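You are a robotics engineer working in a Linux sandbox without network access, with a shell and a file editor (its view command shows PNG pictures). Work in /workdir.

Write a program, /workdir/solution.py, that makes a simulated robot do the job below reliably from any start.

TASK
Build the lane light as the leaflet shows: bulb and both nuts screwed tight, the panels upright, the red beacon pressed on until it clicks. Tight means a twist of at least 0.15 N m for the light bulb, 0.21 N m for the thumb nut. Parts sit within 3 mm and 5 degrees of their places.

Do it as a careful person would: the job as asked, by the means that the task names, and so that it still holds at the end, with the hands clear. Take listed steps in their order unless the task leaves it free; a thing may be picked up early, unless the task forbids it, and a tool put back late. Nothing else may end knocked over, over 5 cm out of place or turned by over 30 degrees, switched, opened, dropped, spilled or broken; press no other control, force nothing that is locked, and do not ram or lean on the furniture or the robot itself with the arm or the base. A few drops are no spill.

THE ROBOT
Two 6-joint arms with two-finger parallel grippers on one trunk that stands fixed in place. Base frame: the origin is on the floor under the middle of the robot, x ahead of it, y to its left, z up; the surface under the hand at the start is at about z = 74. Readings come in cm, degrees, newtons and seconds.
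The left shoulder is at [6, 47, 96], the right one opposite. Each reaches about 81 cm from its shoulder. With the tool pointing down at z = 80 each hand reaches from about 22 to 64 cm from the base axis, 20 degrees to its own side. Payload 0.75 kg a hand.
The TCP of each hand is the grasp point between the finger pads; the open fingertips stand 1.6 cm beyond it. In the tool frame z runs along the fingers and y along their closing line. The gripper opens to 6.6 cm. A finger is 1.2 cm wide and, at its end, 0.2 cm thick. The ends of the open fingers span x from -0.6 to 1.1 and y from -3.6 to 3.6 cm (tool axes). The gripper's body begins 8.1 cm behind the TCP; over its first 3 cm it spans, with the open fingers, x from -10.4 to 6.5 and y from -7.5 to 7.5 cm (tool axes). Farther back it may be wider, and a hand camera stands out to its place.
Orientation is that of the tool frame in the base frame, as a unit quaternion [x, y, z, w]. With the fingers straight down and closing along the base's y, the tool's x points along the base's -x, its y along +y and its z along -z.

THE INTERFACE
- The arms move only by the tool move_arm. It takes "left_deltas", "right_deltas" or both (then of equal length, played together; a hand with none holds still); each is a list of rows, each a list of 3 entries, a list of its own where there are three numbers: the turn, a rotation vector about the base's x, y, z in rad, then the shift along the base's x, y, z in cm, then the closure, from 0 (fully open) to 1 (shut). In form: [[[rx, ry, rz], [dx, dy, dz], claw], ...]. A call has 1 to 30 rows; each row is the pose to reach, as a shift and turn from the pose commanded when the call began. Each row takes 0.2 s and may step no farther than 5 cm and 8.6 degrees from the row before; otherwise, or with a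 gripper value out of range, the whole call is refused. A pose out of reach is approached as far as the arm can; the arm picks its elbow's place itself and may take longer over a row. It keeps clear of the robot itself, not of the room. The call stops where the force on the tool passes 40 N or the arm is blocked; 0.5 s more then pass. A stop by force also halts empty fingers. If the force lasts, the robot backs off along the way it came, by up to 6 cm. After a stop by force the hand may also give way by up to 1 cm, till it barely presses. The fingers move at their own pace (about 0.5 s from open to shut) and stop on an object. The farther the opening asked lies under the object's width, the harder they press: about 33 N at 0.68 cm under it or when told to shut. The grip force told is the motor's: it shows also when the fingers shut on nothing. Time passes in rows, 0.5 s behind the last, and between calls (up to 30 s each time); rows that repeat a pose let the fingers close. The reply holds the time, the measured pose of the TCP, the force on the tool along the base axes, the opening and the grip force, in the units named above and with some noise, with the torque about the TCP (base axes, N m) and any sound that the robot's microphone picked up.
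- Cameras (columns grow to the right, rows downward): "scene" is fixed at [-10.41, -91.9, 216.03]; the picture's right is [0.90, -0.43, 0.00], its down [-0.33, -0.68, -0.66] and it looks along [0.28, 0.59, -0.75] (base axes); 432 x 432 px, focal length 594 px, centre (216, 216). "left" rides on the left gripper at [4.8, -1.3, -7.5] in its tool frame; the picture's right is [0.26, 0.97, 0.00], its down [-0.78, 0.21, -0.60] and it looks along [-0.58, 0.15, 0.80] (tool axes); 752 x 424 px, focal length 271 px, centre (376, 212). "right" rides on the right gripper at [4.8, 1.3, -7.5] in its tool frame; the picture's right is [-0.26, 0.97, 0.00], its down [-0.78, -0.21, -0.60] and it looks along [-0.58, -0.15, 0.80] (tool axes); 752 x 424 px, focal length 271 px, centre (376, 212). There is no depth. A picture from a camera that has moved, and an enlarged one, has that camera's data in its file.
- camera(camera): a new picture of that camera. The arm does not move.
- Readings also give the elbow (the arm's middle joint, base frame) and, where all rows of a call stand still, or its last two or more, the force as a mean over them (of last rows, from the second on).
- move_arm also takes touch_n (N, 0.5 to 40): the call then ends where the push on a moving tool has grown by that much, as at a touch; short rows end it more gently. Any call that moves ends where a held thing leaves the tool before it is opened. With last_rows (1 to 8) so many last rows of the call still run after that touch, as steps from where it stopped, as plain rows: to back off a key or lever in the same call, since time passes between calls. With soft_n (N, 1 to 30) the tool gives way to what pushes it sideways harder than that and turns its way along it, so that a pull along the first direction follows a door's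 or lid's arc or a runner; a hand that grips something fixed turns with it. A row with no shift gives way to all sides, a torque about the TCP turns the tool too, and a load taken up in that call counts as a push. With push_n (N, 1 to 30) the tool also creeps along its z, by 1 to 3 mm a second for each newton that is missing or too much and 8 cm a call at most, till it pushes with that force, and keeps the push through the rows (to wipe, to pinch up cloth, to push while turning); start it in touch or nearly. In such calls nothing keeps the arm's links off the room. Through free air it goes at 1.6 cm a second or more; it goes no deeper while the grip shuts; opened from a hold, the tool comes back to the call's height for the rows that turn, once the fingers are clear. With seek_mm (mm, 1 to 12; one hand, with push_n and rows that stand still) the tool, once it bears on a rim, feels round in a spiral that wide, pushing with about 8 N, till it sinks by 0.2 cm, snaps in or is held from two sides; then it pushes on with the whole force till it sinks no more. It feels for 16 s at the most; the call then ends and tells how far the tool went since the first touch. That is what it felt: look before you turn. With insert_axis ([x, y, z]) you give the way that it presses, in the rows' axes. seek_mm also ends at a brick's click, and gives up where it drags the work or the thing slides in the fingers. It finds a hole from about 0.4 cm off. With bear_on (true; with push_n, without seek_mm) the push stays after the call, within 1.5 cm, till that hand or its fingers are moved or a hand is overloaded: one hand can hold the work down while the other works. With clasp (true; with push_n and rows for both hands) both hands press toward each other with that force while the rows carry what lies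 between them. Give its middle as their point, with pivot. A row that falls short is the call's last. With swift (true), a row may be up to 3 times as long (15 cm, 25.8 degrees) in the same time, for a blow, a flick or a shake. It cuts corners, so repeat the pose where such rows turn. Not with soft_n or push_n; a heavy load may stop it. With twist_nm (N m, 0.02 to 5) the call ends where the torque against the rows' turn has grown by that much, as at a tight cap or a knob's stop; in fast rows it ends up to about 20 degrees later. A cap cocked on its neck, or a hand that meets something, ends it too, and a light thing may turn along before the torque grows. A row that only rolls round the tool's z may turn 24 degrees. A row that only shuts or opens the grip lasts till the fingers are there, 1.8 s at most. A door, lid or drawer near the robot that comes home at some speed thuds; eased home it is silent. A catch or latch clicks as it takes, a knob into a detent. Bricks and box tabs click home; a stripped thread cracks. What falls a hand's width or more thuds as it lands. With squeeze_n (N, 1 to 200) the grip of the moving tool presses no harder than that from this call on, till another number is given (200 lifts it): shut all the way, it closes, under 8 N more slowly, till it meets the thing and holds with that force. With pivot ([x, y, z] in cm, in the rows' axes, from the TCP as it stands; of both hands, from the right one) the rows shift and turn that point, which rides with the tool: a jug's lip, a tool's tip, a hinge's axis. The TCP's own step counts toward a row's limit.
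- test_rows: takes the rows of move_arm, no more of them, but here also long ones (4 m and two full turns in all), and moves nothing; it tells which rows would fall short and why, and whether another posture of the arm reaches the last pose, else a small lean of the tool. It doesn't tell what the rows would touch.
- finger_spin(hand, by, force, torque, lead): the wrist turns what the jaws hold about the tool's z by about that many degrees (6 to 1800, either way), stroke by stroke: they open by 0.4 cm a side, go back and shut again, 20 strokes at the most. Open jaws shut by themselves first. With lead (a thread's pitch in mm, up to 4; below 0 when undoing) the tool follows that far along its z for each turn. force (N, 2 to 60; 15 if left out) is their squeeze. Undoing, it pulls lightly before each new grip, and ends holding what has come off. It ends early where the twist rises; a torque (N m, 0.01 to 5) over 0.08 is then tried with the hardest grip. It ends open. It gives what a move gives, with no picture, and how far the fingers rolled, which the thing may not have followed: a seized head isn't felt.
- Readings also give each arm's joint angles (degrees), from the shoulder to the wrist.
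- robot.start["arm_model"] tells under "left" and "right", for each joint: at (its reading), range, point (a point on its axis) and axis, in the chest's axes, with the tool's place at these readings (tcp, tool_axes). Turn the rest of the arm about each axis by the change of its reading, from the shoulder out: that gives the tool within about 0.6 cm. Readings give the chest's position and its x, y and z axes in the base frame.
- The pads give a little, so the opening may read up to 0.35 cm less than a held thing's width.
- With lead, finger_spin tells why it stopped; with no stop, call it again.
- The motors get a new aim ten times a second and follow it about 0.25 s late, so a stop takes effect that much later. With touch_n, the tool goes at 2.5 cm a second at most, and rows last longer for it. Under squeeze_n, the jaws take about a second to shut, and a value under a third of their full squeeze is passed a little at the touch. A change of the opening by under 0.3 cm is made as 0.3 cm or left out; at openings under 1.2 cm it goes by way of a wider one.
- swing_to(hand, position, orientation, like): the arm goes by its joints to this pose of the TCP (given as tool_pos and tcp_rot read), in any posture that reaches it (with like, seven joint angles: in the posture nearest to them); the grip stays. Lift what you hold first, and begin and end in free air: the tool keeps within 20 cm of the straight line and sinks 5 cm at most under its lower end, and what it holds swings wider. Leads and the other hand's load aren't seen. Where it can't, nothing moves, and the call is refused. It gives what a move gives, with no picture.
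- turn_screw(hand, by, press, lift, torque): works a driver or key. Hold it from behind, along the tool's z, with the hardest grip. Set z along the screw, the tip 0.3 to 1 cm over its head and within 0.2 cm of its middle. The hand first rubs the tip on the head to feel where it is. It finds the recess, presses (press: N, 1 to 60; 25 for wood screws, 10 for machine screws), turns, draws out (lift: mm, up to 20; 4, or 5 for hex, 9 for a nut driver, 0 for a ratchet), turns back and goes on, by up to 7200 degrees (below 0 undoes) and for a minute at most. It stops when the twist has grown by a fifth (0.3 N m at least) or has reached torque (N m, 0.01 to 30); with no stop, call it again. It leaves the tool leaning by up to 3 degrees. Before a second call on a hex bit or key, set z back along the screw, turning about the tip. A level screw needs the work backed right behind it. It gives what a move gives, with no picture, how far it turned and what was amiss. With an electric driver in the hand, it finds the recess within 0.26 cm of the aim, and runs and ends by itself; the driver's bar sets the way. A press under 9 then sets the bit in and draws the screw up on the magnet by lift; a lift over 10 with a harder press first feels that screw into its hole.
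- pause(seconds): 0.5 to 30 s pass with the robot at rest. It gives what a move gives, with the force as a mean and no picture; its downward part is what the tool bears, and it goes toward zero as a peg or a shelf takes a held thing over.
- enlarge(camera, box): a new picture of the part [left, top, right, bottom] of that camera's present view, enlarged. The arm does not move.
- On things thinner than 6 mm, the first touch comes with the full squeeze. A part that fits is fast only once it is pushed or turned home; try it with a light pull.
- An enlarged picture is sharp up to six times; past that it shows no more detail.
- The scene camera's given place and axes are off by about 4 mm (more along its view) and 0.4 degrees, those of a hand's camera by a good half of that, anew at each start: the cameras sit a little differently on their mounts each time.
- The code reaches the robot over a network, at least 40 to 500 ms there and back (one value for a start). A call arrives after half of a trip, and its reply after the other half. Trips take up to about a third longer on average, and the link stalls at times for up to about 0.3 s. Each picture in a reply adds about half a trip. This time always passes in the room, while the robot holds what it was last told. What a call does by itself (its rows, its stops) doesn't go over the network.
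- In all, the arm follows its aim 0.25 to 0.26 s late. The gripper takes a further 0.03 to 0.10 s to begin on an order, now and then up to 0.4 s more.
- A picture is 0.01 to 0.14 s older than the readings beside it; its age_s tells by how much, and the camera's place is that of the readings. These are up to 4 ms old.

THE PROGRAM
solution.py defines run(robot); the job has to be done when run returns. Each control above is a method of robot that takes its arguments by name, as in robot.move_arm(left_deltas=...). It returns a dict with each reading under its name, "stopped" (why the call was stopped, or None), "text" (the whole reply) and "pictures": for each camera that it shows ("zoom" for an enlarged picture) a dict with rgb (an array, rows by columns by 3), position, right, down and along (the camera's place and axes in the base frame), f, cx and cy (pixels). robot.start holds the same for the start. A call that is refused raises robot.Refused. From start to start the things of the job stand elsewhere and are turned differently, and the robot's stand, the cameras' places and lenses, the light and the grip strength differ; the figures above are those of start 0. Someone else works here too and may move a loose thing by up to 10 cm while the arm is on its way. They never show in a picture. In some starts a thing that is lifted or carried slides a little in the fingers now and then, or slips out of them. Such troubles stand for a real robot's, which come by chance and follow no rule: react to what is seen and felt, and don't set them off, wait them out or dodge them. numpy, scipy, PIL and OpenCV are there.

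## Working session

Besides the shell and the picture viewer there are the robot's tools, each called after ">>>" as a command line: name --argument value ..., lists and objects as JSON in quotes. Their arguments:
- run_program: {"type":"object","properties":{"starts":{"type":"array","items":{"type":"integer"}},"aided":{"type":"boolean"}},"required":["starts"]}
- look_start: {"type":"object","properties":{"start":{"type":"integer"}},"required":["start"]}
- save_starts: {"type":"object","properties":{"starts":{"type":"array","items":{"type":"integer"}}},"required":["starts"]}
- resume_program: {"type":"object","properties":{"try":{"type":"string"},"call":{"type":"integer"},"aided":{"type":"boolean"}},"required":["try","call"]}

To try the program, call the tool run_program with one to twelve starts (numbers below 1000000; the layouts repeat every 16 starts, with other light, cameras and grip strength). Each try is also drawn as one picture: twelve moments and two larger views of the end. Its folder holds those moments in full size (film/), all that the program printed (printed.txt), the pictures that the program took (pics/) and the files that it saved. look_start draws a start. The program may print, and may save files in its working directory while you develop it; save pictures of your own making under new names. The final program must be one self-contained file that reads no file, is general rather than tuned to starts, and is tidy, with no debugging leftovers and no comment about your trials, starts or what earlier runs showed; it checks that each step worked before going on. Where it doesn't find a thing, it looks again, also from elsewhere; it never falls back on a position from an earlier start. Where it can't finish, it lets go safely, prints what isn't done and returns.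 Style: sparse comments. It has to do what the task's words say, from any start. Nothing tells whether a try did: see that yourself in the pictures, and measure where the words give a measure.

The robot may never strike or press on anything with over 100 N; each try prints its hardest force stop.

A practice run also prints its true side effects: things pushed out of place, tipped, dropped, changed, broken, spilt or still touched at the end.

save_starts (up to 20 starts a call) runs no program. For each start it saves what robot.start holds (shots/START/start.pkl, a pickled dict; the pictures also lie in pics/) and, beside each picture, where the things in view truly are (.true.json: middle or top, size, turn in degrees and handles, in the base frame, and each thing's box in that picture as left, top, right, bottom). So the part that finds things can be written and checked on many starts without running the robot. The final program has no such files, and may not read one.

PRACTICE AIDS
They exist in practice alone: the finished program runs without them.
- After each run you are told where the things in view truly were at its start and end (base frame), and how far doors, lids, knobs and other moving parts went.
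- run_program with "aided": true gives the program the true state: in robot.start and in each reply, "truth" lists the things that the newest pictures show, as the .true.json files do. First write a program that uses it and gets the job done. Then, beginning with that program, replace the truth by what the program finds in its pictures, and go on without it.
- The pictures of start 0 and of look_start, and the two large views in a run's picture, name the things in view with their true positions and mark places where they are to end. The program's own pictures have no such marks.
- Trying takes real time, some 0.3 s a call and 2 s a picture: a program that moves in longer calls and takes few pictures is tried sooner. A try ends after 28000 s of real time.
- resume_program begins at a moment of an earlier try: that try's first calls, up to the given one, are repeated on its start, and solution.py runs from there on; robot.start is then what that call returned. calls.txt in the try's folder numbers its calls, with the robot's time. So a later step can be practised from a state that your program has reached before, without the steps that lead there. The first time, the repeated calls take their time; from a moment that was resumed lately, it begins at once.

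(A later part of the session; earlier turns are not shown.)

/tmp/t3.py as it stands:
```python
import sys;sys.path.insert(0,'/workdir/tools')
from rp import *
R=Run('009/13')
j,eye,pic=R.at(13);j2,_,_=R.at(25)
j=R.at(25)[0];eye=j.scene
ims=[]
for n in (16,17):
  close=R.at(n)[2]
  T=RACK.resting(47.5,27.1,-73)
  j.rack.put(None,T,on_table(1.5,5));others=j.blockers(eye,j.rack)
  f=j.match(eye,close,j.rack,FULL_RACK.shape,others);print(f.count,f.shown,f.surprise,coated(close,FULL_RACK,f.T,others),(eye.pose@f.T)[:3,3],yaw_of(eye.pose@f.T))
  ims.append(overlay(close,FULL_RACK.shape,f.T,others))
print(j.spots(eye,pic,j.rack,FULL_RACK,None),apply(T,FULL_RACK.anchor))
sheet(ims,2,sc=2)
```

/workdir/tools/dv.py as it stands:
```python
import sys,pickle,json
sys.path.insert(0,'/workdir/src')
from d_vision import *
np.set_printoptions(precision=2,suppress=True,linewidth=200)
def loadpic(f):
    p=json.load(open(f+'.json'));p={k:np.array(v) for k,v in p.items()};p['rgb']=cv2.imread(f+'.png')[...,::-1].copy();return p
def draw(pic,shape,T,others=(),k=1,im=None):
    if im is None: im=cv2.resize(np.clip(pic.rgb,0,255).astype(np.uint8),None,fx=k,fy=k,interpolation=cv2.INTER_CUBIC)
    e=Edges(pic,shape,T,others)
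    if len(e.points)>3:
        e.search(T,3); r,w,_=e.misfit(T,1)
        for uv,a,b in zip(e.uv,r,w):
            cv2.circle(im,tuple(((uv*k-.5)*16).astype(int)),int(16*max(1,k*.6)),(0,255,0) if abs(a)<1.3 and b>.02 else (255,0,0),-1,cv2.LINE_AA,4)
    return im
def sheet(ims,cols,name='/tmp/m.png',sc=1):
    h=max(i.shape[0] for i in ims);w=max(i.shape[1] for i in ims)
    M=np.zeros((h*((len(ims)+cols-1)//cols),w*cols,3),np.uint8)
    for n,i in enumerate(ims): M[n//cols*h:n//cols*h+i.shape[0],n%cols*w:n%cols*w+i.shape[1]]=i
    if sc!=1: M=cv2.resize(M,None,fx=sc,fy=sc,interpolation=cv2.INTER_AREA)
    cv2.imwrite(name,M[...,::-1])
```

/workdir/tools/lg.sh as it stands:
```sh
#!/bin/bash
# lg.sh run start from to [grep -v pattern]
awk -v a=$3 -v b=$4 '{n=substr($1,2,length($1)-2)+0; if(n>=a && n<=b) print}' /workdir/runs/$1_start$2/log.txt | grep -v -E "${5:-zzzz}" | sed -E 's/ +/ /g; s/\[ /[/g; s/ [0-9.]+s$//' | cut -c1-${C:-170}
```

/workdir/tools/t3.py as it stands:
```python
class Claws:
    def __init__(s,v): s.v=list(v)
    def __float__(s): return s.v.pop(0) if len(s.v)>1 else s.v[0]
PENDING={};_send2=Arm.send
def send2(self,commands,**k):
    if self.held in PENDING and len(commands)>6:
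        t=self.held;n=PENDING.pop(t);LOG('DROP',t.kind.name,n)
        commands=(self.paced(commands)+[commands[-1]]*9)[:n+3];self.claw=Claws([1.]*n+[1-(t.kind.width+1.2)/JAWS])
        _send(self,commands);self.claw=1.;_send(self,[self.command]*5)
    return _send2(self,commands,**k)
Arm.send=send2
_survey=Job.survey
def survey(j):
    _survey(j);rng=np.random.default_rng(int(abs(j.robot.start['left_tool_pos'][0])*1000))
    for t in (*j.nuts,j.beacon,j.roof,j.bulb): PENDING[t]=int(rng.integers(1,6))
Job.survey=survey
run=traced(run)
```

>>> run_program --starts '[0,2,4,5,7,8,11,13]' --aided true

```text
start 0: the program ran to its end; ended at 1868 s after 929 calls; force stops 0; side effects: none; picture: runs/037_start0/film.png
truly, at the start (base frame, cm): side panel middle [34.2, 38.7, 79.9], turned -53.0 degrees; number panel middle [41.4, 44.1, 79.9], turned -53.0 degrees; side panel middle [37.8, 41.4, 79.9], turned -53.0 degrees; number panel middle [45.0, 46.8, 79.9], turned -53.0 degrees; lamp roof middle [56.2, -8.2, 75.2], turned 134.0 degrees; light bulb middle [58.8, 18.1, 75.9], turned -13.0 degrees; thumb nut middle [39.4, -7.3, 74.7], turned 132.0 degrees; thumb nut middle [32.7, 27.3, 74.7], turned 72.0 degrees; red beacon middle [47.1, -25.9, 76.4], turned 114.0 degrees; bulb holder middle [33.0, 0.0, 75.0], turned -90.0 degrees; panel rack middle [39.8, 42.9, 75.0], turned -53.0 degrees
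truly, at the end (base frame, cm): side panel middle [46.0, 10.7, 82.4], turned 0.0 degrees; number panel middle [40.7, 18.9, 82.4], turned -90.0 degrees; lamp roof middle [46.1, 18.9, 89.2], turned -90.0 degrees; thumb nut middle [51.5, 10.5, 89.3], turned 104.0 degrees; thumb nut middle [40.5, 27.5, 89.3], turned 110.0 degrees; red beacon middle [46.1, 18.9, 91.1], turned -162.0 degrees; panel rack middle [39.8, 42.9, 75.0], turned -53.0 degrees
[44] setback: the bulb slipped out of the fingers
[356] setback: the roof slipped out of the fingers
[451] setback: the thumb nut slipped out of the fingers
[677] setback: the thumb nut slipped out of the fingers
[836] setback: the beacon slipped out of the fingers
[929] The lane light is built.

start 2: the program ran to its end; ended at 2822 s after 1167 calls; force stops 0; side effects: none; picture: runs/037_start2/film.png
truly, at the start (base frame, cm): side panel middle [53.4, 29.4, 79.9], turned -55.0 degrees; number panel middle [60.8, 34.6, 79.9], turned -55.0 degrees; side panel middle [57.1, 32.0, 79.9], turned -55.0 degrees; number panel middle [64.5, 37.1, 79.9], turned -55.0 degrees; lamp roof middle [53.9, -19.7, 75.2], turned 178.0 degrees; light bulb middle [30.2, -3.7, 75.9], turned -150.0 degrees; thumb nut middle [38.4, 1.1, 74.7], turned -171.0 degrees; thumb nut middle [32.5, -20.1, 74.7], turned -26.0 degrees; red beacon middle [50.6, -36.3, 76.4], turned -171.0 degrees; bulb holder middle [38.0, -10.0, 75.0], turned -90.0 degrees
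truly, at the end (base frame, cm): side panel middle [51.1, 17.2, 82.4], turned 0.0 degrees; number panel middle [45.7, 9.0, 82.4], turned -90.0 degrees; side panel middle [51.1, 0.7, 82.4], turned 0.0 degrees; lamp roof middle [51.0, 9.0, 89.2], turned -89.0 degrees; thumb nut middle [45.5, 17.5, 89.3], turned -112.0 degrees; thumb nut middle [56.5, 0.5, 89.3], turned -109.0 degrees; red beacon middle [51.0, 9.0, 91.1], turned 153.0 degrees; bulb holder middle [38.0, -10.0, 75.0], turned -90.0 degrees; panel rack middle [59.1, 33.4, 75.0], turned -55.0 degrees
[45] setback: the bulb slipped out of the fingers
[403] setback: the roof slipped out of the fingers
[486] setback: the thumb nut slipped out of the fingers
[780] setback: the thumb nut slipped out of the fingers
[994] setback: the beacon slipped out of the fingers
[1098] setback: the beacon did not click
[1167] The lane light is built.

start 4: the program ran to its end; ended at 2292 s after 1135 calls; force stops 0; side effects: none; picture: runs/037_start4/film.png
truly, at the start (base frame, cm): side panel middle [37.2, 34.1, 79.9], turned -90.0 degrees; number panel middle [46.2, 34.1, 79.9], turned -90.0 degrees; side panel middle [41.7, 34.1, 79.9], turned -90.0 degrees; number panel middle [50.7, 34.0, 79.9], turned -90.0 degrees; lamp roof middle [51.6, -18.8, 75.2], turned -130.0 degrees; light bulb middle [30.1, 8.1, 75.9], turned -173.0 degrees; thumb nut middle [28.6, -2.0, 74.7], turned -127.0 degrees; thumb nut middle [42.8, -38.4, 74.7], turned -152.0 degrees; red beacon middle [30.6, -25.4, 76.4], turned -10.0 degrees; bulb holder middle [33.0, -10.0, 75.0], turned -90.0 degrees; panel rack middle [44.2, 34.1, 75.0], turned -90.0 degrees
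truly, at the end (base frame, cm): side panel middle [46.0, 17.3, 82.4], turned 0.0 degrees; side panel middle [46.1, 0.6, 82.4], turned 0.0 degrees; number panel middle [40.7, 9.0, 82.4], turned -90.0 degrees; lamp roof middle [46.1, 9.1, 89.2], turned -90.0 degrees; thumb nut middle [40.5, 17.5, 89.3], turned -137.0 degrees; thumb nut middle [51.5, 0.5, 89.3], turned 23.0 degrees; red beacon middle [7.0, -18.9, 7.1], turned 107.0 degrees; panel rack middle [44.2, 34.1, 75.0], turned -90.0 degrees
[47] setback: the bulb slipped out of the fingers
[391] setback: the roof slipped out of the fingers
[498] setback: the thumb nut slipped out of the fingers
[778] setback: the thumb nut slipped out of the fingers
[965] setback: the beacon slipped out of the fingers
[994] setback: did not find the beacon
[1022] setback: did not find the beacon
[1050] setback: did not find the beacon
[1078] setback: did not find the beacon
[1106] setback: did not find the beacon
[1134] setback: did not find the beacon
[1135] Not done: beacon

start 5: the program ran to its end; ended at 2372 s after 1152 calls; force stops 0; side effects: none; picture: runs/037_start5/film.png
truly, at the start (base frame, cm): side panel middle [36.8, 36.5, 79.9], turned -93.0 degrees; number panel middle [45.8, 36.1, 79.9], turned -93.0 degrees; side panel middle [41.3, 36.3, 79.9], turned -93.0 degrees; number panel middle [50.3, 35.9, 79.9], turned -93.0 degrees; lamp roof middle [64.9, -10.4, 75.2], turned -87.0 degrees; light bulb middle [36.1, 17.9, 75.9], turned 25.0 degrees; thumb nut middle [33.0, 9.3, 74.7], turned -164.0 degrees; thumb nut middle [50.6, -21.4, 74.7], turned -153.0 degrees; red beacon middle [49.5, -3.3, 76.4], turned 88.0 degrees; bulb holder middle [38.0, -5.0, 75.0], turned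 -90.0 degrees; panel rack middle [43.8, 36.2, 75.0], turned -93.0 degrees
truly, at the end (base frame, cm): side panel middle [51.1, 5.7, 82.4], turned -180.0 degrees; number panel middle [45.6, 14.1, 82.4], turned -90.0 degrees; lamp roof middle [51.1, 13.9, 89.2], turned -90.0 degrees; thumb nut middle [45.5, 22.5, 89.3], turned -144.0 degrees; thumb nut middle [56.5, 5.5, 89.3], turned -133.0 degrees; red beacon middle [51.1, 13.9, 91.1], turned 152.0 degrees; panel rack middle [43.7, 36.2, 75.0], turned -93.0 degrees
[44] setback: the bulb slipped out of the fingers
[325] setback: the number panel has turned in the fingers
[471] setback: the thumb nut slipped out of the fingers
[488] setback: the roof slipped out of the fingers
[526] setback: the roof is not where it was
[608] setback: the thumb nut slipped out of the fingers
[874] setback: the thumb nut is not where it was
[1058] setback: the beacon slipped out of the fingers
[1152] The lane light is built.

start 7: the program ran to its end; ended at 3856 s after 1986 calls; force stops 0; side effects: none; picture: runs/037_start7/film.png
truly, at the start (base frame, cm): side panel middle [36.1, 50.4, 79.9], turned -113.0 degrees; number panel middle [44.4, 46.9, 79.9], turned -113.0 degrees; side panel middle [40.3, 48.7, 79.9], turned -113.0 degrees; number panel middle [48.6, 45.2, 79.9], turned -113.0 degrees; lamp roof middle [51.2, -0.7, 75.2], turned 16.0 degrees; light bulb middle [52.3, 24.3, 75.9], turned -123.0 degrees; thumb nut middle [29.7, 28.8, 74.7], turned 26.0 degrees; thumb nut middle [38.9, -25.5, 74.7], turned 83.0 degrees; red beacon middle [50.0, -14.6, 76.4], turned -86.0 degrees; panel rack middle [42.6, 47.7, 75.0], turned -113.0 degrees; five dollar bundle middle [42.5, -71.1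, 77.8], turned 0.0 degrees; twenty dollar bundle middle [42.5, -74.9, 77.8], turned 0.0 degrees; one dollar bundle middle [42.5, -78.7, 77.8], turned 0.0 degrees; ten dollar bundle middle [42.5, -82.5, 77.8], turned 0.0 degrees
truly, at the end (base frame, cm): number panel middle [35.6, 24.1, 82.4], turned 90.0 degrees; side panel middle [41.0, 15.6, 82.4], turned 180.0 degrees; lamp roof middle [41.1, 24.0, 89.2], turned 90.0 degrees; thumb nut middle [46.5, 15.5, 89.3], turned 59.0 degrees; thumb nut middle [35.5, 32.5, 89.3], turned 125.0 degrees; red beacon middle [23.9, 14.5, 76.5], turned 174.0 degrees; panel rack middle [42.5, 47.7, 75.0], turned -113.0 degrees
[42] setback: the bulb slipped out of the fingers
[377] setback: the roof slipped out of the fingers
[445] setback: the thumb nut slipped out of the fingers
[686] setback: the thumb nut slipped out of the fingers
[1017] setback: the beacon slipped out of the fingers
[1200] setback: the beacon did not get to its place
[1354] setback: the beacon did not get to its place
[1511] setback: the beacon did not get to its place
[1666] setback: the beacon did not get to its place
[1820] setback: the beacon did not get to its place
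[1976] setback: the beacon did not get to its place
[1986] Not done: beacon

start 8: the program ran to its end; ended at 2107 s after 1007 calls; force stops 0; side effects: none; picture: runs/037_start8/film.png
truly, at the start (base frame, cm): side panel middle [35.8, 38.6, 79.9], turned -105.0 degrees; number panel middle [44.5, 36.2, 79.9], turned -105.0 degrees; side panel middle [40.1, 37.4, 79.9], turned -105.0 degrees; number panel middle [48.8, 35.0, 79.9], turned -105.0 degrees; lamp roof middle [51.5, -14.2, 75.2], turned 88.0 degrees; light bulb middle [38.8, -14.9, 75.9], turned -104.0 degrees; thumb nut middle [35.8, -24.3, 74.7], turned -47.0 degrees; thumb nut middle [32.3, 0.6, 74.7], turned -73.0 degrees; red beacon middle [34.0, -38.6, 76.4], turned -52.0 degrees; bulb holder middle [28.0, -10.0, 75.0], turned -90.0 degrees; panel rack middle [42.5, 36.7, 75.0], turned -105.0 degrees
truly, at the end (base frame, cm): side panel middle [41.1, 0.6, 82.4], turned -180.0 degrees; number panel middle [35.6, 8.9, 82.4], turned 90.0 degrees; lamp roof middle [41.0, 9.1, 89.2], turned 90.0 degrees; thumb nut middle [46.5, 0.5, 89.3], turned -117.0 degrees; thumb nut middle [35.5, 17.5, 89.3], turned 15.0 degrees; red beacon middle [41.0, 9.1, 91.1], turned 88.0 degrees; panel rack middle [42.5, 36.7, 75.0], turned -105.0 degrees; bulb holder middle [28.0, -10.0, 75.0], turned -90.0 degrees
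[54] setback: the bulb slipped out of the fingers
[396] setback: the roof slipped out of the fingers
[458] setback: the thumb nut is not where it was
[488] setback: the thumb nut slipped out of the fingers
[520] setback: the thumb nut slipped out of the fingers
[931] setback: the beacon slipped out of the fingers
[1007] The lane light is built.

start 11: the program ran to its end; ended at 2345 s after 1218 calls; force stops 0; side effects: light beacon on the floor; picture: runs/037_start11/film.png
truly, at the start (base frame, cm): side panel middle [42.7, 23.8, 79.9], turned -69.0 degrees; number panel middle [51.1, 27.0, 79.9], turned -69.0 degrees; side panel middle [46.9, 25.4, 79.9], turned -69.0 degrees; number panel middle [55.3, 28.6, 79.9], turned -69.0 degrees; lamp roof middle [59.5, -38.0, 75.2], turned -32.0 degrees; light bulb middle [35.7, -3.1, 75.9], turned 156.0 degrees; thumb nut middle [54.7, -17.2, 74.7], turned -29.0 degrees; thumb nut middle [32.0, -24.2, 74.7], turned 84.0 degrees; red beacon middle [39.7, -28.0, 76.4], turned 179.0 degrees; bulb holder middle [38.0, -20.0, 75.0], turned -90.0 degrees; panel rack middle [49.2, 26.3, 75.0], turned -69.0 degrees
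truly, at the end (base frame, cm): side panel middle [51.0, -9.3, 82.4], turned -180.0 degrees; side panel middle [51.1, 7.3, 82.4], turned 0.0 degrees; number panel middle [45.6, -1.0, 82.4], turned -90.0 degrees; lamp roof middle [51.1, -1.0, 89.2], turned 90.0 degrees; thumb nut middle [45.5, 7.5, 89.3], turned 128.0 degrees; thumb nut middle [56.5, -9.5, 89.3], turned 17.0 degrees; red beacon middle [27.1, -60.2, 2.4], turned 155.0 degrees; panel rack middle [49.2, 26.3, 75.0], turned -69.0 degrees; bulb holder middle [38.0, -20.0, 75.0], turned -90.0 degrees
[43] setback: the bulb slipped out of the fingers
[328] setback: the side panel slipped out of the fingers
[506] setback: the roof slipped out of the fingers
[518] setback: the roof is not where it was
[586] setback: the thumb nut slipped out of the fingers
[614] setback: the thumb nut slipped out of the fingers
[790] setback: the thumb nut slipped out of the fingers
[1060] setback: the beacon slipped out of the fingers
[1087] setback: did not find the beacon
[1113] setback: did not find the beacon
[1139] setback: did not find the beacon
[1165] setback: did not find the beacon
[1191] setback: did not find the beacon
[1217] setback: did not find the beacon
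[1218] Not done: beacon

start 13: the program ran to its end; ended at 2019 s after 1032 calls; force stops 0; side effects: none; picture: runs/037_start13/film.png
truly, at the start (base frame, cm): side panel middle [40.8, 25.1, 79.9], turned -73.0 degrees; number panel middle [49.4, 27.7, 79.9], turned -73.0 degrees; side panel middle [45.1, 26.4, 79.9], turned -73.0 degrees; number panel middle [53.7, 29.0, 79.9], turned -73.0 degrees; lamp roof middle [48.9, -20.3, 75.2], turned -78.0 degrees; light bulb middle [30.5, 9.1, 75.9], turned 146.0 degrees; thumb nut middle [23.9, -26.0, 74.7], turned 112.0 degrees; thumb nut middle [25.0, -33.3, 74.7], turned 106.0 degrees; red beacon middle [33.8, -30.7, 76.4], turned -69.0 degrees; bulb holder middle [28.0, -15.0, 75.0], turned -90.0 degrees; panel rack middle [47.5, 27.1, 75.0], turned -73.0 degrees
truly, at the end (base frame, cm): side panel middle [40.9, 12.3, 82.4], turned 0.0 degrees; side panel middle [41.1, -4.4, 82.4], turned 0.0 degrees; number panel middle [35.6, 4.0, 82.4], turned -90.0 degrees; lamp roof middle [41.0, 4.1, 89.2], turned -90.0 degrees; thumb nut middle [35.5, 12.5, 89.3], turned -125.0 degrees; thumb nut middle [46.5, -4.5, 89.3], turned 97.0 degrees; red beacon middle [41.0, 4.1, 91.1], turned -12.0 degrees; bulb holder middle [28.0, -15.0, 75.0], turned -90.0 degrees; panel rack middle [47.5, 27.1, 75.0], turned -73.0 degrees
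[46] setback: the bulb slipped out of the fingers
[391] setback: the roof slipped out of the fingers
[468] setback: the thumb nut slipped out of the fingers
[702] setback: the thumb nut slipped out of the fingers
[956] setback: the beacon slipped out of the fingers
[1032] The lane light is built.
```

```bash
cd /workdir; C=150 tools/lg.sh 037 7 1017 1110 "edge|see|straight|settle|grip|travel|send|sink" | uniq | head -40
```

```text
[1017] PRINT setback: the beacon slipped out of the fingers
[1018] STEP beacon t=2102
[1022] find scene beacon False 1 pics 8.0s 
[1026] find right beacon False 1 pics 5.5s 
[1028] find scene beacon False 1 pics 4.9s 
[1031] find right beacon True 1 pics 3.9s [58.11 -29.05 76.45] 139.68
[1036] find right beacon True 1 pics 6.4s [58.89 -29.12 76.45] 141.22
[1039] relocate FOUND beacon [56.29 -27.38 76.54] lean 90 TRUE [56.1, -26.7, 76.4] tilt 90
[1040] salvage right 5.1 at [-0.51 0. 2.53] z [0.91 0. -0.42] way [0. 0. 1.]
[1055] pick beacon in hand [0.04 -0.02 0.05 0.47 -0.96 -0.13]
[1055] put_aside False
[1073] pick beacon in hand [0.04 0. 0. 0.21 0.63 0.17]
[1073] pass_over beacon [41.92 -6.32 103.36] lean 118 TRUE [41.7, -5.9, 103.2] tilt 118 by left at [0. 0.53 1.24] z [0. -0.16 0.99]
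[1073] put_aside False
[1091] pick beacon in hand [0.01 0. -0.08 -0.13 0.3 0.38]
[1091] pass_over beacon [41.81 -6.39 103.3 ] lean 122 TRUE [41.5, -5.8, 103.2] tilt 122 by right at [-0.48 0.15 2.46] z [0.91 -0.25 -0.34]
[1091] put_aside False
[1109] pick beacon in hand [-0.01 0.01 -0.01 0.23 0.07 0.42]
[1109] pass_over beacon [41.63 -6.26 103.21] lean 123 TRUE [41.3, -5.7, 103.0] tilt 123 by left at [0.12 0.44 1.25] z [-0.04 -0.17 0.98]
[1109] put_aside False
```

```bash
cd /workdir && wc -l src/*.py && cat src/l_rescue.py
```

```text
   112 src/a_geom.py
   145 src/b_shape.py
   157 src/c_parts.py
   218 src/d_vision.py
    76 src/e_kin.py
   109 src/f_belief.py
   173 src/g_arm.py
   186 src/h_sight.py
   307 src/i_plan.py
    91 src/j_scout.py
   292 src/k_hand.py
   284 src/l_rescue.py
   205 src/m_job.py
  2355 total
from k_hand import *


# ---------------------------------------------------------------- fallen parts

class View:
    """Where a picture shows a panel's colour that the known things do not account for."""

    def __init__(self, picture, camera, kind, others, brink):
        self.picture, self.camera, self.kind = picture, camera, kind
        size = picture.size // 4
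        rays = picture.ray(4 * np.stack(np.meshgrid(*map(np.arange, size)), -1).reshape(-1, 2) + 2)
        depth, paint, owner = cast(others, rays)
        ahead, _, rise = camera[:3, :3] @ rays.T
        below = camera[0, 3] + ahead * (TABLE - camera[2, 3]) / np.minimum(rise, -0.01) < brink
        expected = (paint == kind.tint) | below & (kind.tint == BLUE)
        for n, (shape, T) in enumerate(others):
            if shape is NUMBER.shape is kind.shape:
                ink = apply(T, kind.face[kind.inked] * self.mirror(T))
                expected[owner == n] = norm((rays * depth[:, None])[owner == n, None] - ink, axis=2).min(1) < 1.2
            elif shape in (LEAFLET.shape, LAMP.shape) and kind.tint == BLUE:
                expected[owner == n] = True
        full = lambda a: cv2.resize(a.reshape(size[::-1]).astype(np.float32), picture.size.tolist(), interpolation=cv2.INTER_NEAREST)
        self.depth, self.expected = full(depth), cv2.dilate(full(expected), np.ones((5, 5)))
        self.tone = np.clip((hues(picture.rgb)[..., HUES[kind.tint]] - 0.04) / 0.2, 0, 1)
        self.new = (self.tone > 0.6) & (self.expected == 0)
        self.gap = cv2.distanceTransform(np.uint8(~self.new), cv2.DIST_L2, 3)

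    @staticmethod
    def mirror(T):
        """Takes the print over to the face that the camera sees."""
        return np.where([True, True, False], np.sign((T[..., :3, 1] * T[..., :3, 3]).sum(-1))[..., None, None], 1)

    def score(self, poses, slack):
        """How much better the picture is explained with the panel at each pose, give or take `slack` cm."""
        kind, T = self.kind, inv(self.camera) @ poses
        P = (kind.face * self.mirror(T)) @ T[:, :3, :3].transpose(0, 2, 1) + T[:, None, :3, 3]
        uv, far = self.picture.pixel(P), norm(P, axis=2)
        at = tuple(np.clip(uv, 0, self.picture.size - 1).astype(int).transpose(2, 0, 1)[::-1])
        seen, tone = self.picture.within(uv) & (far < self.depth[at] + 0.3), self.tone[at]
        near = np.maximum(tone, 1 - self.gap[at] * far / (self.picture.f * slack))
        gain = np.where(kind.inked != (kind.tint == kind.paint), np.where(self.expected[at], 0.6 * tone - 0.5, 2 * near - 1),
                        np.where(kind.inked, 0.3 - 0.5 * tone, -3 * tone) / (1 + 3 * slack))
        return (gain * seen).mean(1) * np.clip(np.abs((unit(P.mean(1)) * T[:, :3, 1]).sum(1)) - 0.1, 0, 0.6)


def hunt(views, last):
    """The pose of a panel that explains these views best."""
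    rng, shape, n = np.random.default_rng(len(views)), views[0].kind.shape, 1500
    poses = [[last @ pose(shape.middle)]]
    for view in (view for view in views if view.new.any()):
        rays = view.picture.ray(rng.choice(np.argwhere(view.new)[:, ::-1], n)) @ view.camera[:3, :3].T
        T, angles = np.tile(pose(), (n, 1, 1)), rng.normal(0, [0.2, 1, 0.2], (n, 3)) * rng.choice([1, 9], (n, 1))
        T[:, :3, 3] = view.camera[:3, 3] + rays * ((TABLE + rng.uniform(0, 9, n) - view.camera[2, 3]) / rays[:, 2])[:, None]
        T[:, :3, :3] = last[:3, :3] @ Rotation.from_euler("ZXY", angles).as_matrix()
        poses.append(T)

    def score(middles, slack):
        poses = middles.reshape(-1, 4, 4) @ pose(-shape.middle)
        lowest = (poses[:, 2, :3] @ shape.corners.T + poses[:, 2, 3:]).min(1) - TABLE
        likely = 0.015 * poses[:, 2, 2] - 0.1 * np.maximum(-0.2 - lowest, 0) - 0.05 * np.clip(lowest - PLATE, 0, 3)
        return (sum(view.score(poses, slack) for view in views) + likely).reshape(middles.shape[:-2])

    poses = np.vstack(poses)
    poses = poses[np.argsort(-score(poses, 2.5))]
    for slack in np.geomspace(2.5, 0.1, 40):
        brood = np.repeat(poses[:int(10 + 40 * slack), None], 12, axis=1)
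        steps = rng.normal(0, 0.35 * slack + 0.04, (len(brood), 12, 6)) * np.linspace(0, 1, 12)[:, None]
        turns = Rotation.from_rotvec(0.3 * steps[..., 3:].reshape(-1, 3)).as_matrix().reshape(-1, 12, 3, 3)
        brood[..., :3, 3] += steps[..., :3]
        brood[..., :3, :3] = turns @ brood[..., :3, :3]
        brood[:, -1] = brood[:, 0] @ pose(R=rot_y(90 * rng.integers(1, 4)))
        scores = score(brood, slack)
        poses = brood[np.arange(len(brood)), scores.argmax(1)][np.argsort(-scores.max(1))]
    return poses[0] @ pose(-shape.middle)


@functools.lru_cache(None)
def any_grasps(kind):
    """Tool poses in the part's frame from all sides: with open fingers, with the part gripped straight, and what each costs."""
    if kind not in PANELS:
        options = list(itertools.product(range(-180, 180, 5), range(0, 360, 15), (0, 0.35)))
        holds = np.array([grasp(kind, tilt, turn) @ pose(-UP * short) for tilt, turn, short in options])
        return holds, holds, np.array([3 * (abs(tilt) > kind.steepest + 4) + 2 * short for tilt, _, short in options])
    options, half = [], kind.shape.halves[0, [0, 2]]
    for edge, offset, tilt, turn, roll in itertools.product(range(4), np.linspace(-1, 1, 9), range(-60, 61, 15), (0, 180), range(-48, 49, 12)):
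        at = pose(kind.shape.middle, rot_y(90 * edge)) @ pose((offset * (half[edge % 2] - 1.1), 0, half[1 - edge % 2] - 1.3))
        hold = pose(-UP * kind.grip) @ grasp(kind, tilt, turn) @ pose(-UP * abs(roll) / 80)
        options.append((at @ pose(R=rot_x(roll)) @ hold, at @ hold, 3 * (edge > 0) + (roll / 28) ** 2 + (tilt / 60) ** 2 + offset ** 2 / 2))
    return tuple(np.array(column) for column in zip(*options))


def rims(kind, T):
    """Where a part can be pushed: frames with z pointing out of it and y off its face, and half the width at each."""
    if kind in PANELS:
        half = kind.shape.halves[0, [0, 2]]
        return [(T @ pose(kind.shape.middle, rot_y(90 * edge)) @ pose(UP * half[1 - edge % 2]), half[edge % 2]) for edge in range(4)]
    return [(pose(apply(T, kind.anchor), rot_z(bearing) @ rot_x(90)) @ pose(UP * kind.width / 2), 0.3) for bearing in range(0, 360, 30)]


class Rescuer(Handler):
    def visit(self, thing, point, normal, cameras):
        """Takes a hand to where it sees a thing's face at this point from a new side. Returns its camera."""
        options, around = [], [(t.kind.shape, shifted(t.pose, -point)) for t in self.things if t.known and t is not thing]
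        for arm, bearing, rise, far in itertools.product(self.arms, range(0, 360, 20), (40, 52, 64, 76, 88), (28, 35)):
            ray = rot_z(bearing) @ rot_y(-rise)[:, 0]
            novelty = min(norm(ray - unit(camera[:3, 3] - point)) for camera in cameras)
            merit = 2 * min(novelty, 0.6) + 0.6 * abs(ray @ normal) + 0.7 * ray[2] + far / 100
            merit -= 2 * (cast(around, unit(ray + 0.15 * np.r_[np.eye(3), -np.eye(3)]))[2] >= 0).mean()
            options.append((merit, arm, facing(arm, point + far * ray, point, 19)))
        for _, arm, tool in sorted(options, key=lambda option: -option[0]):
            q, room = arm.chain.solve(tool)
            if room > 8 and tool[0, 3] > 16 and clearance(solids(arm.bodies(q, JAWS)), self.obstacles(arm, (), False)) > 3.5:
                self.engage(arm)
                self.travel(arm, tool)
                arm.grip(JAWS)
                return arm.eye
        raise Trouble("no hand can look there")

    def inspect(self, thing):
        """Looks at a part from near by, to see which way it lies."""
        T = thing.pose
        point = apply(T, thing.kind.anchor)
        eye = self.visit(thing, point, np.array([1, 0, 0]), [self.scene.pose])
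        if not self.scan(eye, [thing], point):
            thing.lay(T)
        if thing.kind in (NUT, BEACON):
            self.orient(thing, [eye, self.scene, self.other(eye.arm).eye])

    def orient(self, thing, eyes):
        """Finds the direction of a round part's axis that best fits the pictures of all these cameras."""
        shape = thing.kind.shape
        middle = apply(thing.pose, shape.middle)
        views = [(eye, self.shoot(eye, middle[None], 2 + shape.radius), self.blockers(eye, thing)) for eye in eyes]

        def merit(T, views):
            thing.suppose(T, 0.7, 7)
            return sum(max(self.match(eye, picture, thing, shape, others).merit, 0) for eye, picture, others in views if picture)

        poses = [pose(middle, rot_z(yaw) @ rot_y(tilt)) @ pose(-shape.middle) for tilt in range(0, 181, 18)
                 for yaw in np.arange(0, 360, 20 / max(np.sin(rad(tilt)), 0.01))]
        poses = sorted(poses, key=lambda T: -merit(T, views[:1]))[:16]
        thing.suppose(max([thing.kind.settled(poses[0]), *poses], key=lambda T: merit(T, views)), 0.7, 7)
        for eye, picture, _ in views:
            self.measure(eye, picture, thing)
        if norm((thing.kind.settled(thing.pose) - thing.pose)[:3, 2:]) < 0.25:
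            thing.lay(thing.kind.settled(thing.pose))

    def trace(self, thing):
        """Finds a panel that may lie or lean in any way, looking from one side after another."""
        kind, T, views, seen = thing.kind, thing.pose, [None], False
        neighbours = [t for t in (*self.panels, self.rack) if t.known and not t.fitted]
        for other in neighbours:
            other.loosen(other.give(4) if other is self.rack else spread(0.05, [3, 0.3, 0.5]))
        point = last = np.r_[apply(T, kind.shape.middle)[:2], TABLE + 4]

        def view(eye, *box):
            picture = self.shoot(eye, *box) or self.shoot(eye)
            self.measure(eye, picture, self.lamp)
            return View(picture, eye.pose, kind, self.blockers(eye, thing), self.brink)

        for turn in range(7):
            views[0] = view(self.scene, point[None], 28 + 30 * (turn % 2))
            eye = self.visit(thing, point, T[:3, 1], [view.camera for view in views])
            views.append(view(eye))
            T = hunt(views, T)
            again = seen and norm(self.outline(thing) - apply(T, kind.shape.corners), axis=1).max() < 3
            if again:
                thing.loosen(thing.give(0.5))
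            else:
                thing.suppose(T, 0.4, 5)
            thing.known = True
            fits = [self.look(e, [thing, *neighbours], self.outline(thing), 6)[0] for e in (eye, self.scene)]
            seen = fits[0].good and sum(found.count - 0.7 * found.shown for found in fits) > 5
            if seen and again:
                return
            thing.known, T, point = False, thing.pose, apply(T, kind.shape.middle) if seen or turn % 2 else last
        raise Trouble(f"did not find the {kind.name}")

    def salvage(self, thing, seat, T):
        """The best way to get hold of a part at T from whichever side it offers."""
        best, (holds, gripped, prices) = Carry(None), any_grasps(thing.kind)
        tools = T @ holds
        tips = np.array([(x, y * (0.5 * opening(thing.kind) + 0.3), TIP[2], 1) for x in (-0.15, 0.9) for y in (-1, 1)])
        body = (tools[:, 2, :3] @ HAND.middles.T - np.abs(tools[:, 2, :3]) @ HAND.halves.T).min(1) + tools[:, 2, 3]
        free = (tools[:, 2] @ tips.T > TABLE + 0.2) | (tools[:, 0] @ tips.T < self.brink - 0.4)
        above = np.nonzero(free.all(1) & (body > TABLE + 0.5))[0]
        if clearance(solids([(thing.kind.shape, T)]), solids([(RACK.shape, self.rack.pose)])) < -0.4:
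            prices = prices + 12 * norm(holds - gripped, axis=(1, 2))  # a skew grip would wrench the rack round
        for arm in self.arms if len(above) else ():
            site = Site(self, arm, thing, seat, holds=gripped[above])
            room = np.min([arm.chain.solve(way)[1] for way in (tools[above], tools[above] @ pose(-4 * UP), pose(5 * UP) @ tools[above])], axis=0)
            costs = prices[above] + np.where(room > 2, 4 / np.maximum(room, 1), np.inf) + np.minimum(site.bounds, 4)
            costs += sum(np.maximum(6 - 1.5 * norm(tools[above] - failed, axis=(1, 2)), 0) for failed in arm.failures)
            for cost, g in sorted(zip(costs, above)):
                if cost + 0.6 >= best.cost:
                    break
                way = unit(UP + (inv(holds[g]) @ gripped[g])[:3, 2])
                for back in 0, 2, 4:
                    if cost < best.cost:
                        cost += site.crowding(tools[g] @ pose(-back * way), 0.45) / (1 + back)
                if cost < best.cost:
                    best = Carry(arm, cost, holds[g], way=way)
        return best

    def shove(self, thing, seat):
        """Pushes a part that offers no grip to where it does: a panel further onto the rack or, if it lies flat, part way off the table."""
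        shape, T, best = thing.kind.shape, thing.pose, (np.inf,)
        middle, prone = apply(T, shape.middle), self.outline(thing)[:, 2].max() < TABLE + 1.2
        others = solids([(t.kind.shape, t.pose) for t in self.things if t.known and t is not thing])
        for arm, (rim, half) in itertools.product(self.arms, rims(thing.kind, T)):
            obstacles, promise, out = self.obstacles(arm, [thing], False), None, unit(rim[:3, 2] * [1, 1, 0])
            haven = self.rack.pose[:3, 3] if thing.kind in PANELS else [self.brink + 14, *middle[1:]]
            length = min(6 if prone else 3.3, (middle[0] - self.brink - 1.3) / max(out[0], 0.01))
            ends = [shifted(T, -way * rim[:3, 2]) for way in np.linspace(0, length, 9)]
            gaps, goal = [clearance(solids([(shape, end)]), others, 0.5) for end in ends], middle - length * out
            if abs(rim[2, 2]) > 0.5 or min(gaps) < gaps[0] - 0.3 or length < 0.8:
                continue
            for offset, roll, tilt, turn, past in itertools.product(
                    (0, -0.4, 0.4), (-90, 90, -70, 70, -50, 50), (0, -25, 25, -50, 50), range(0, 360, 90), (0.7, 0.3, 0)):
                tool = rim @ pose((offset * half, 0, 0), rot_x(roll) @ rot_y(tilt) @ DOWN @ rot_z(turn)) @ pose(UP * past - TIP)
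                tools = [shifted(tool, way * out) for way in (1.5, 0, 0.3 - length)]
                if min(arm.chain.solve(np.array([*tools, tools[0] @ pose(-4 * UP)]))[1]) > 4:
                    left = goal[0] if prone else norm(goal - haven) / 2
                    promise = promise or min(self.salvage(thing, seat, ends[-1]).cost, 20) + left
                    cost = promise + 2 * abs(offset) + abs(tilt) / 60 - past - abs(roll) / 90 + 3 * sum(norm(tool - t) < 2 for t in arm.failures)
                    for step in tools:
                        cost += crowding(arm, step, 0, obstacles, 0.5) / 3 if cost < best[0] else 0
                    best = min(best, (cost, arm, tools), key=lambda option: option[0])
        if np.isinf(best[0]):
            raise Trouble(f"no hand can get at the {thing.kind.name}")
        _, arm, (start, touch, end) = best
        self.engage(arm)
        arm.claw = 1.0
        arm.failures.append(touch)
        self.travel(arm, start @ pose(-4 * UP))
        self.confirm(arm, thing)
        start, end = (thing.pose @ inv(T) @ tool for tool in (start, end))
        arm.straight(start, touching=True)
        arm.settle(start, TIP, within(0.3, 0.12, 3, 3), 4)
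        thing.known = False
        for tool in end, start, start @ pose(-4 * UP):
            arm.straight(tool, step=0.6, touching=True)

    def plan(self, thing, seat, reserved=None):
        if thing.fallen:
            return [self.salvage(thing, seat, thing.pose), Carry(None, DETOUR)], []
        return super().plan(thing, seat, reserved)

    def examine(self, arm):
        """Shows a panel that was picked up somehow to the other cameras, to see how it sits in the fingers and which way up."""
        thing, eye, middle = arm.held, self.other(arm).eye, arm.held.kind.shape.middle
        self.engage(arm)
        self.travel(arm, pose((32, 14 * arm.side, 109), DOWN))
        thing.loosen(thing.give(4))
        picture = self.shoot(eye, self.outline(thing), 4)
        if self.measure(eye, picture, thing).good:
            turns = np.array([pose(), turned(pose(), [0, np.pi, 0], middle)])
            scores = View(picture, eye.pose, thing.kind, [], -np.inf).score(thing.pose @ turns, 0.1)
            thing.put(arm, thing.T @ turns[scores.argmax()], spread(0.1, 0.8))
        self.look(self.scene, [thing], self.outline(thing), 4)

    def pass_over(self, thing, chain):
        """Brings a held part to the other hand, which takes it."""
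        self.travel(chain[0].arm, chain[0].meeting @ chain[0].grasp)
        thing.loosen(spread(0.9, 2.5))
        self.pick(thing, chain[1])

    def regrip(self, giver, seat):
        """Passes a badly held part to the other hand, which can then fit it, lay it down or pass it back. Returns whether it did."""
        thing, taker = giver.held, self.other(giver)
        kind, held = thing.kind, inv(thing.T)
        theirs, ours = ([turn @ hold for _, hold in site.usable()[:40] for turn in site.turns]
                        for site in (Site(self, arm, thing, seat) for arm in (taker, giver)))
        holds, gripped, prices = any_grasps(kind)
        others = (holds[g] for g in np.argsort(prices) if (holds[g] == gripped[g]).all() and apart(kind, held, holds[g])
                  and (kind not in PANELS or any(apart(kind, holds[g], later) for later in ours)))
        for hold in itertools.chain((hold for hold in theirs if apart(kind, held, hold)), itertools.islice(others, 100)):
            meeting = self.meeting(giver, held, hold)
            if meeting is not None:
                self.engage(giver)
                self.pass_over(thing, [Carry(giver, 0, held, meeting=meeting), Carry(taker, 0, hold, way=UP)])
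                return True
        return False
```

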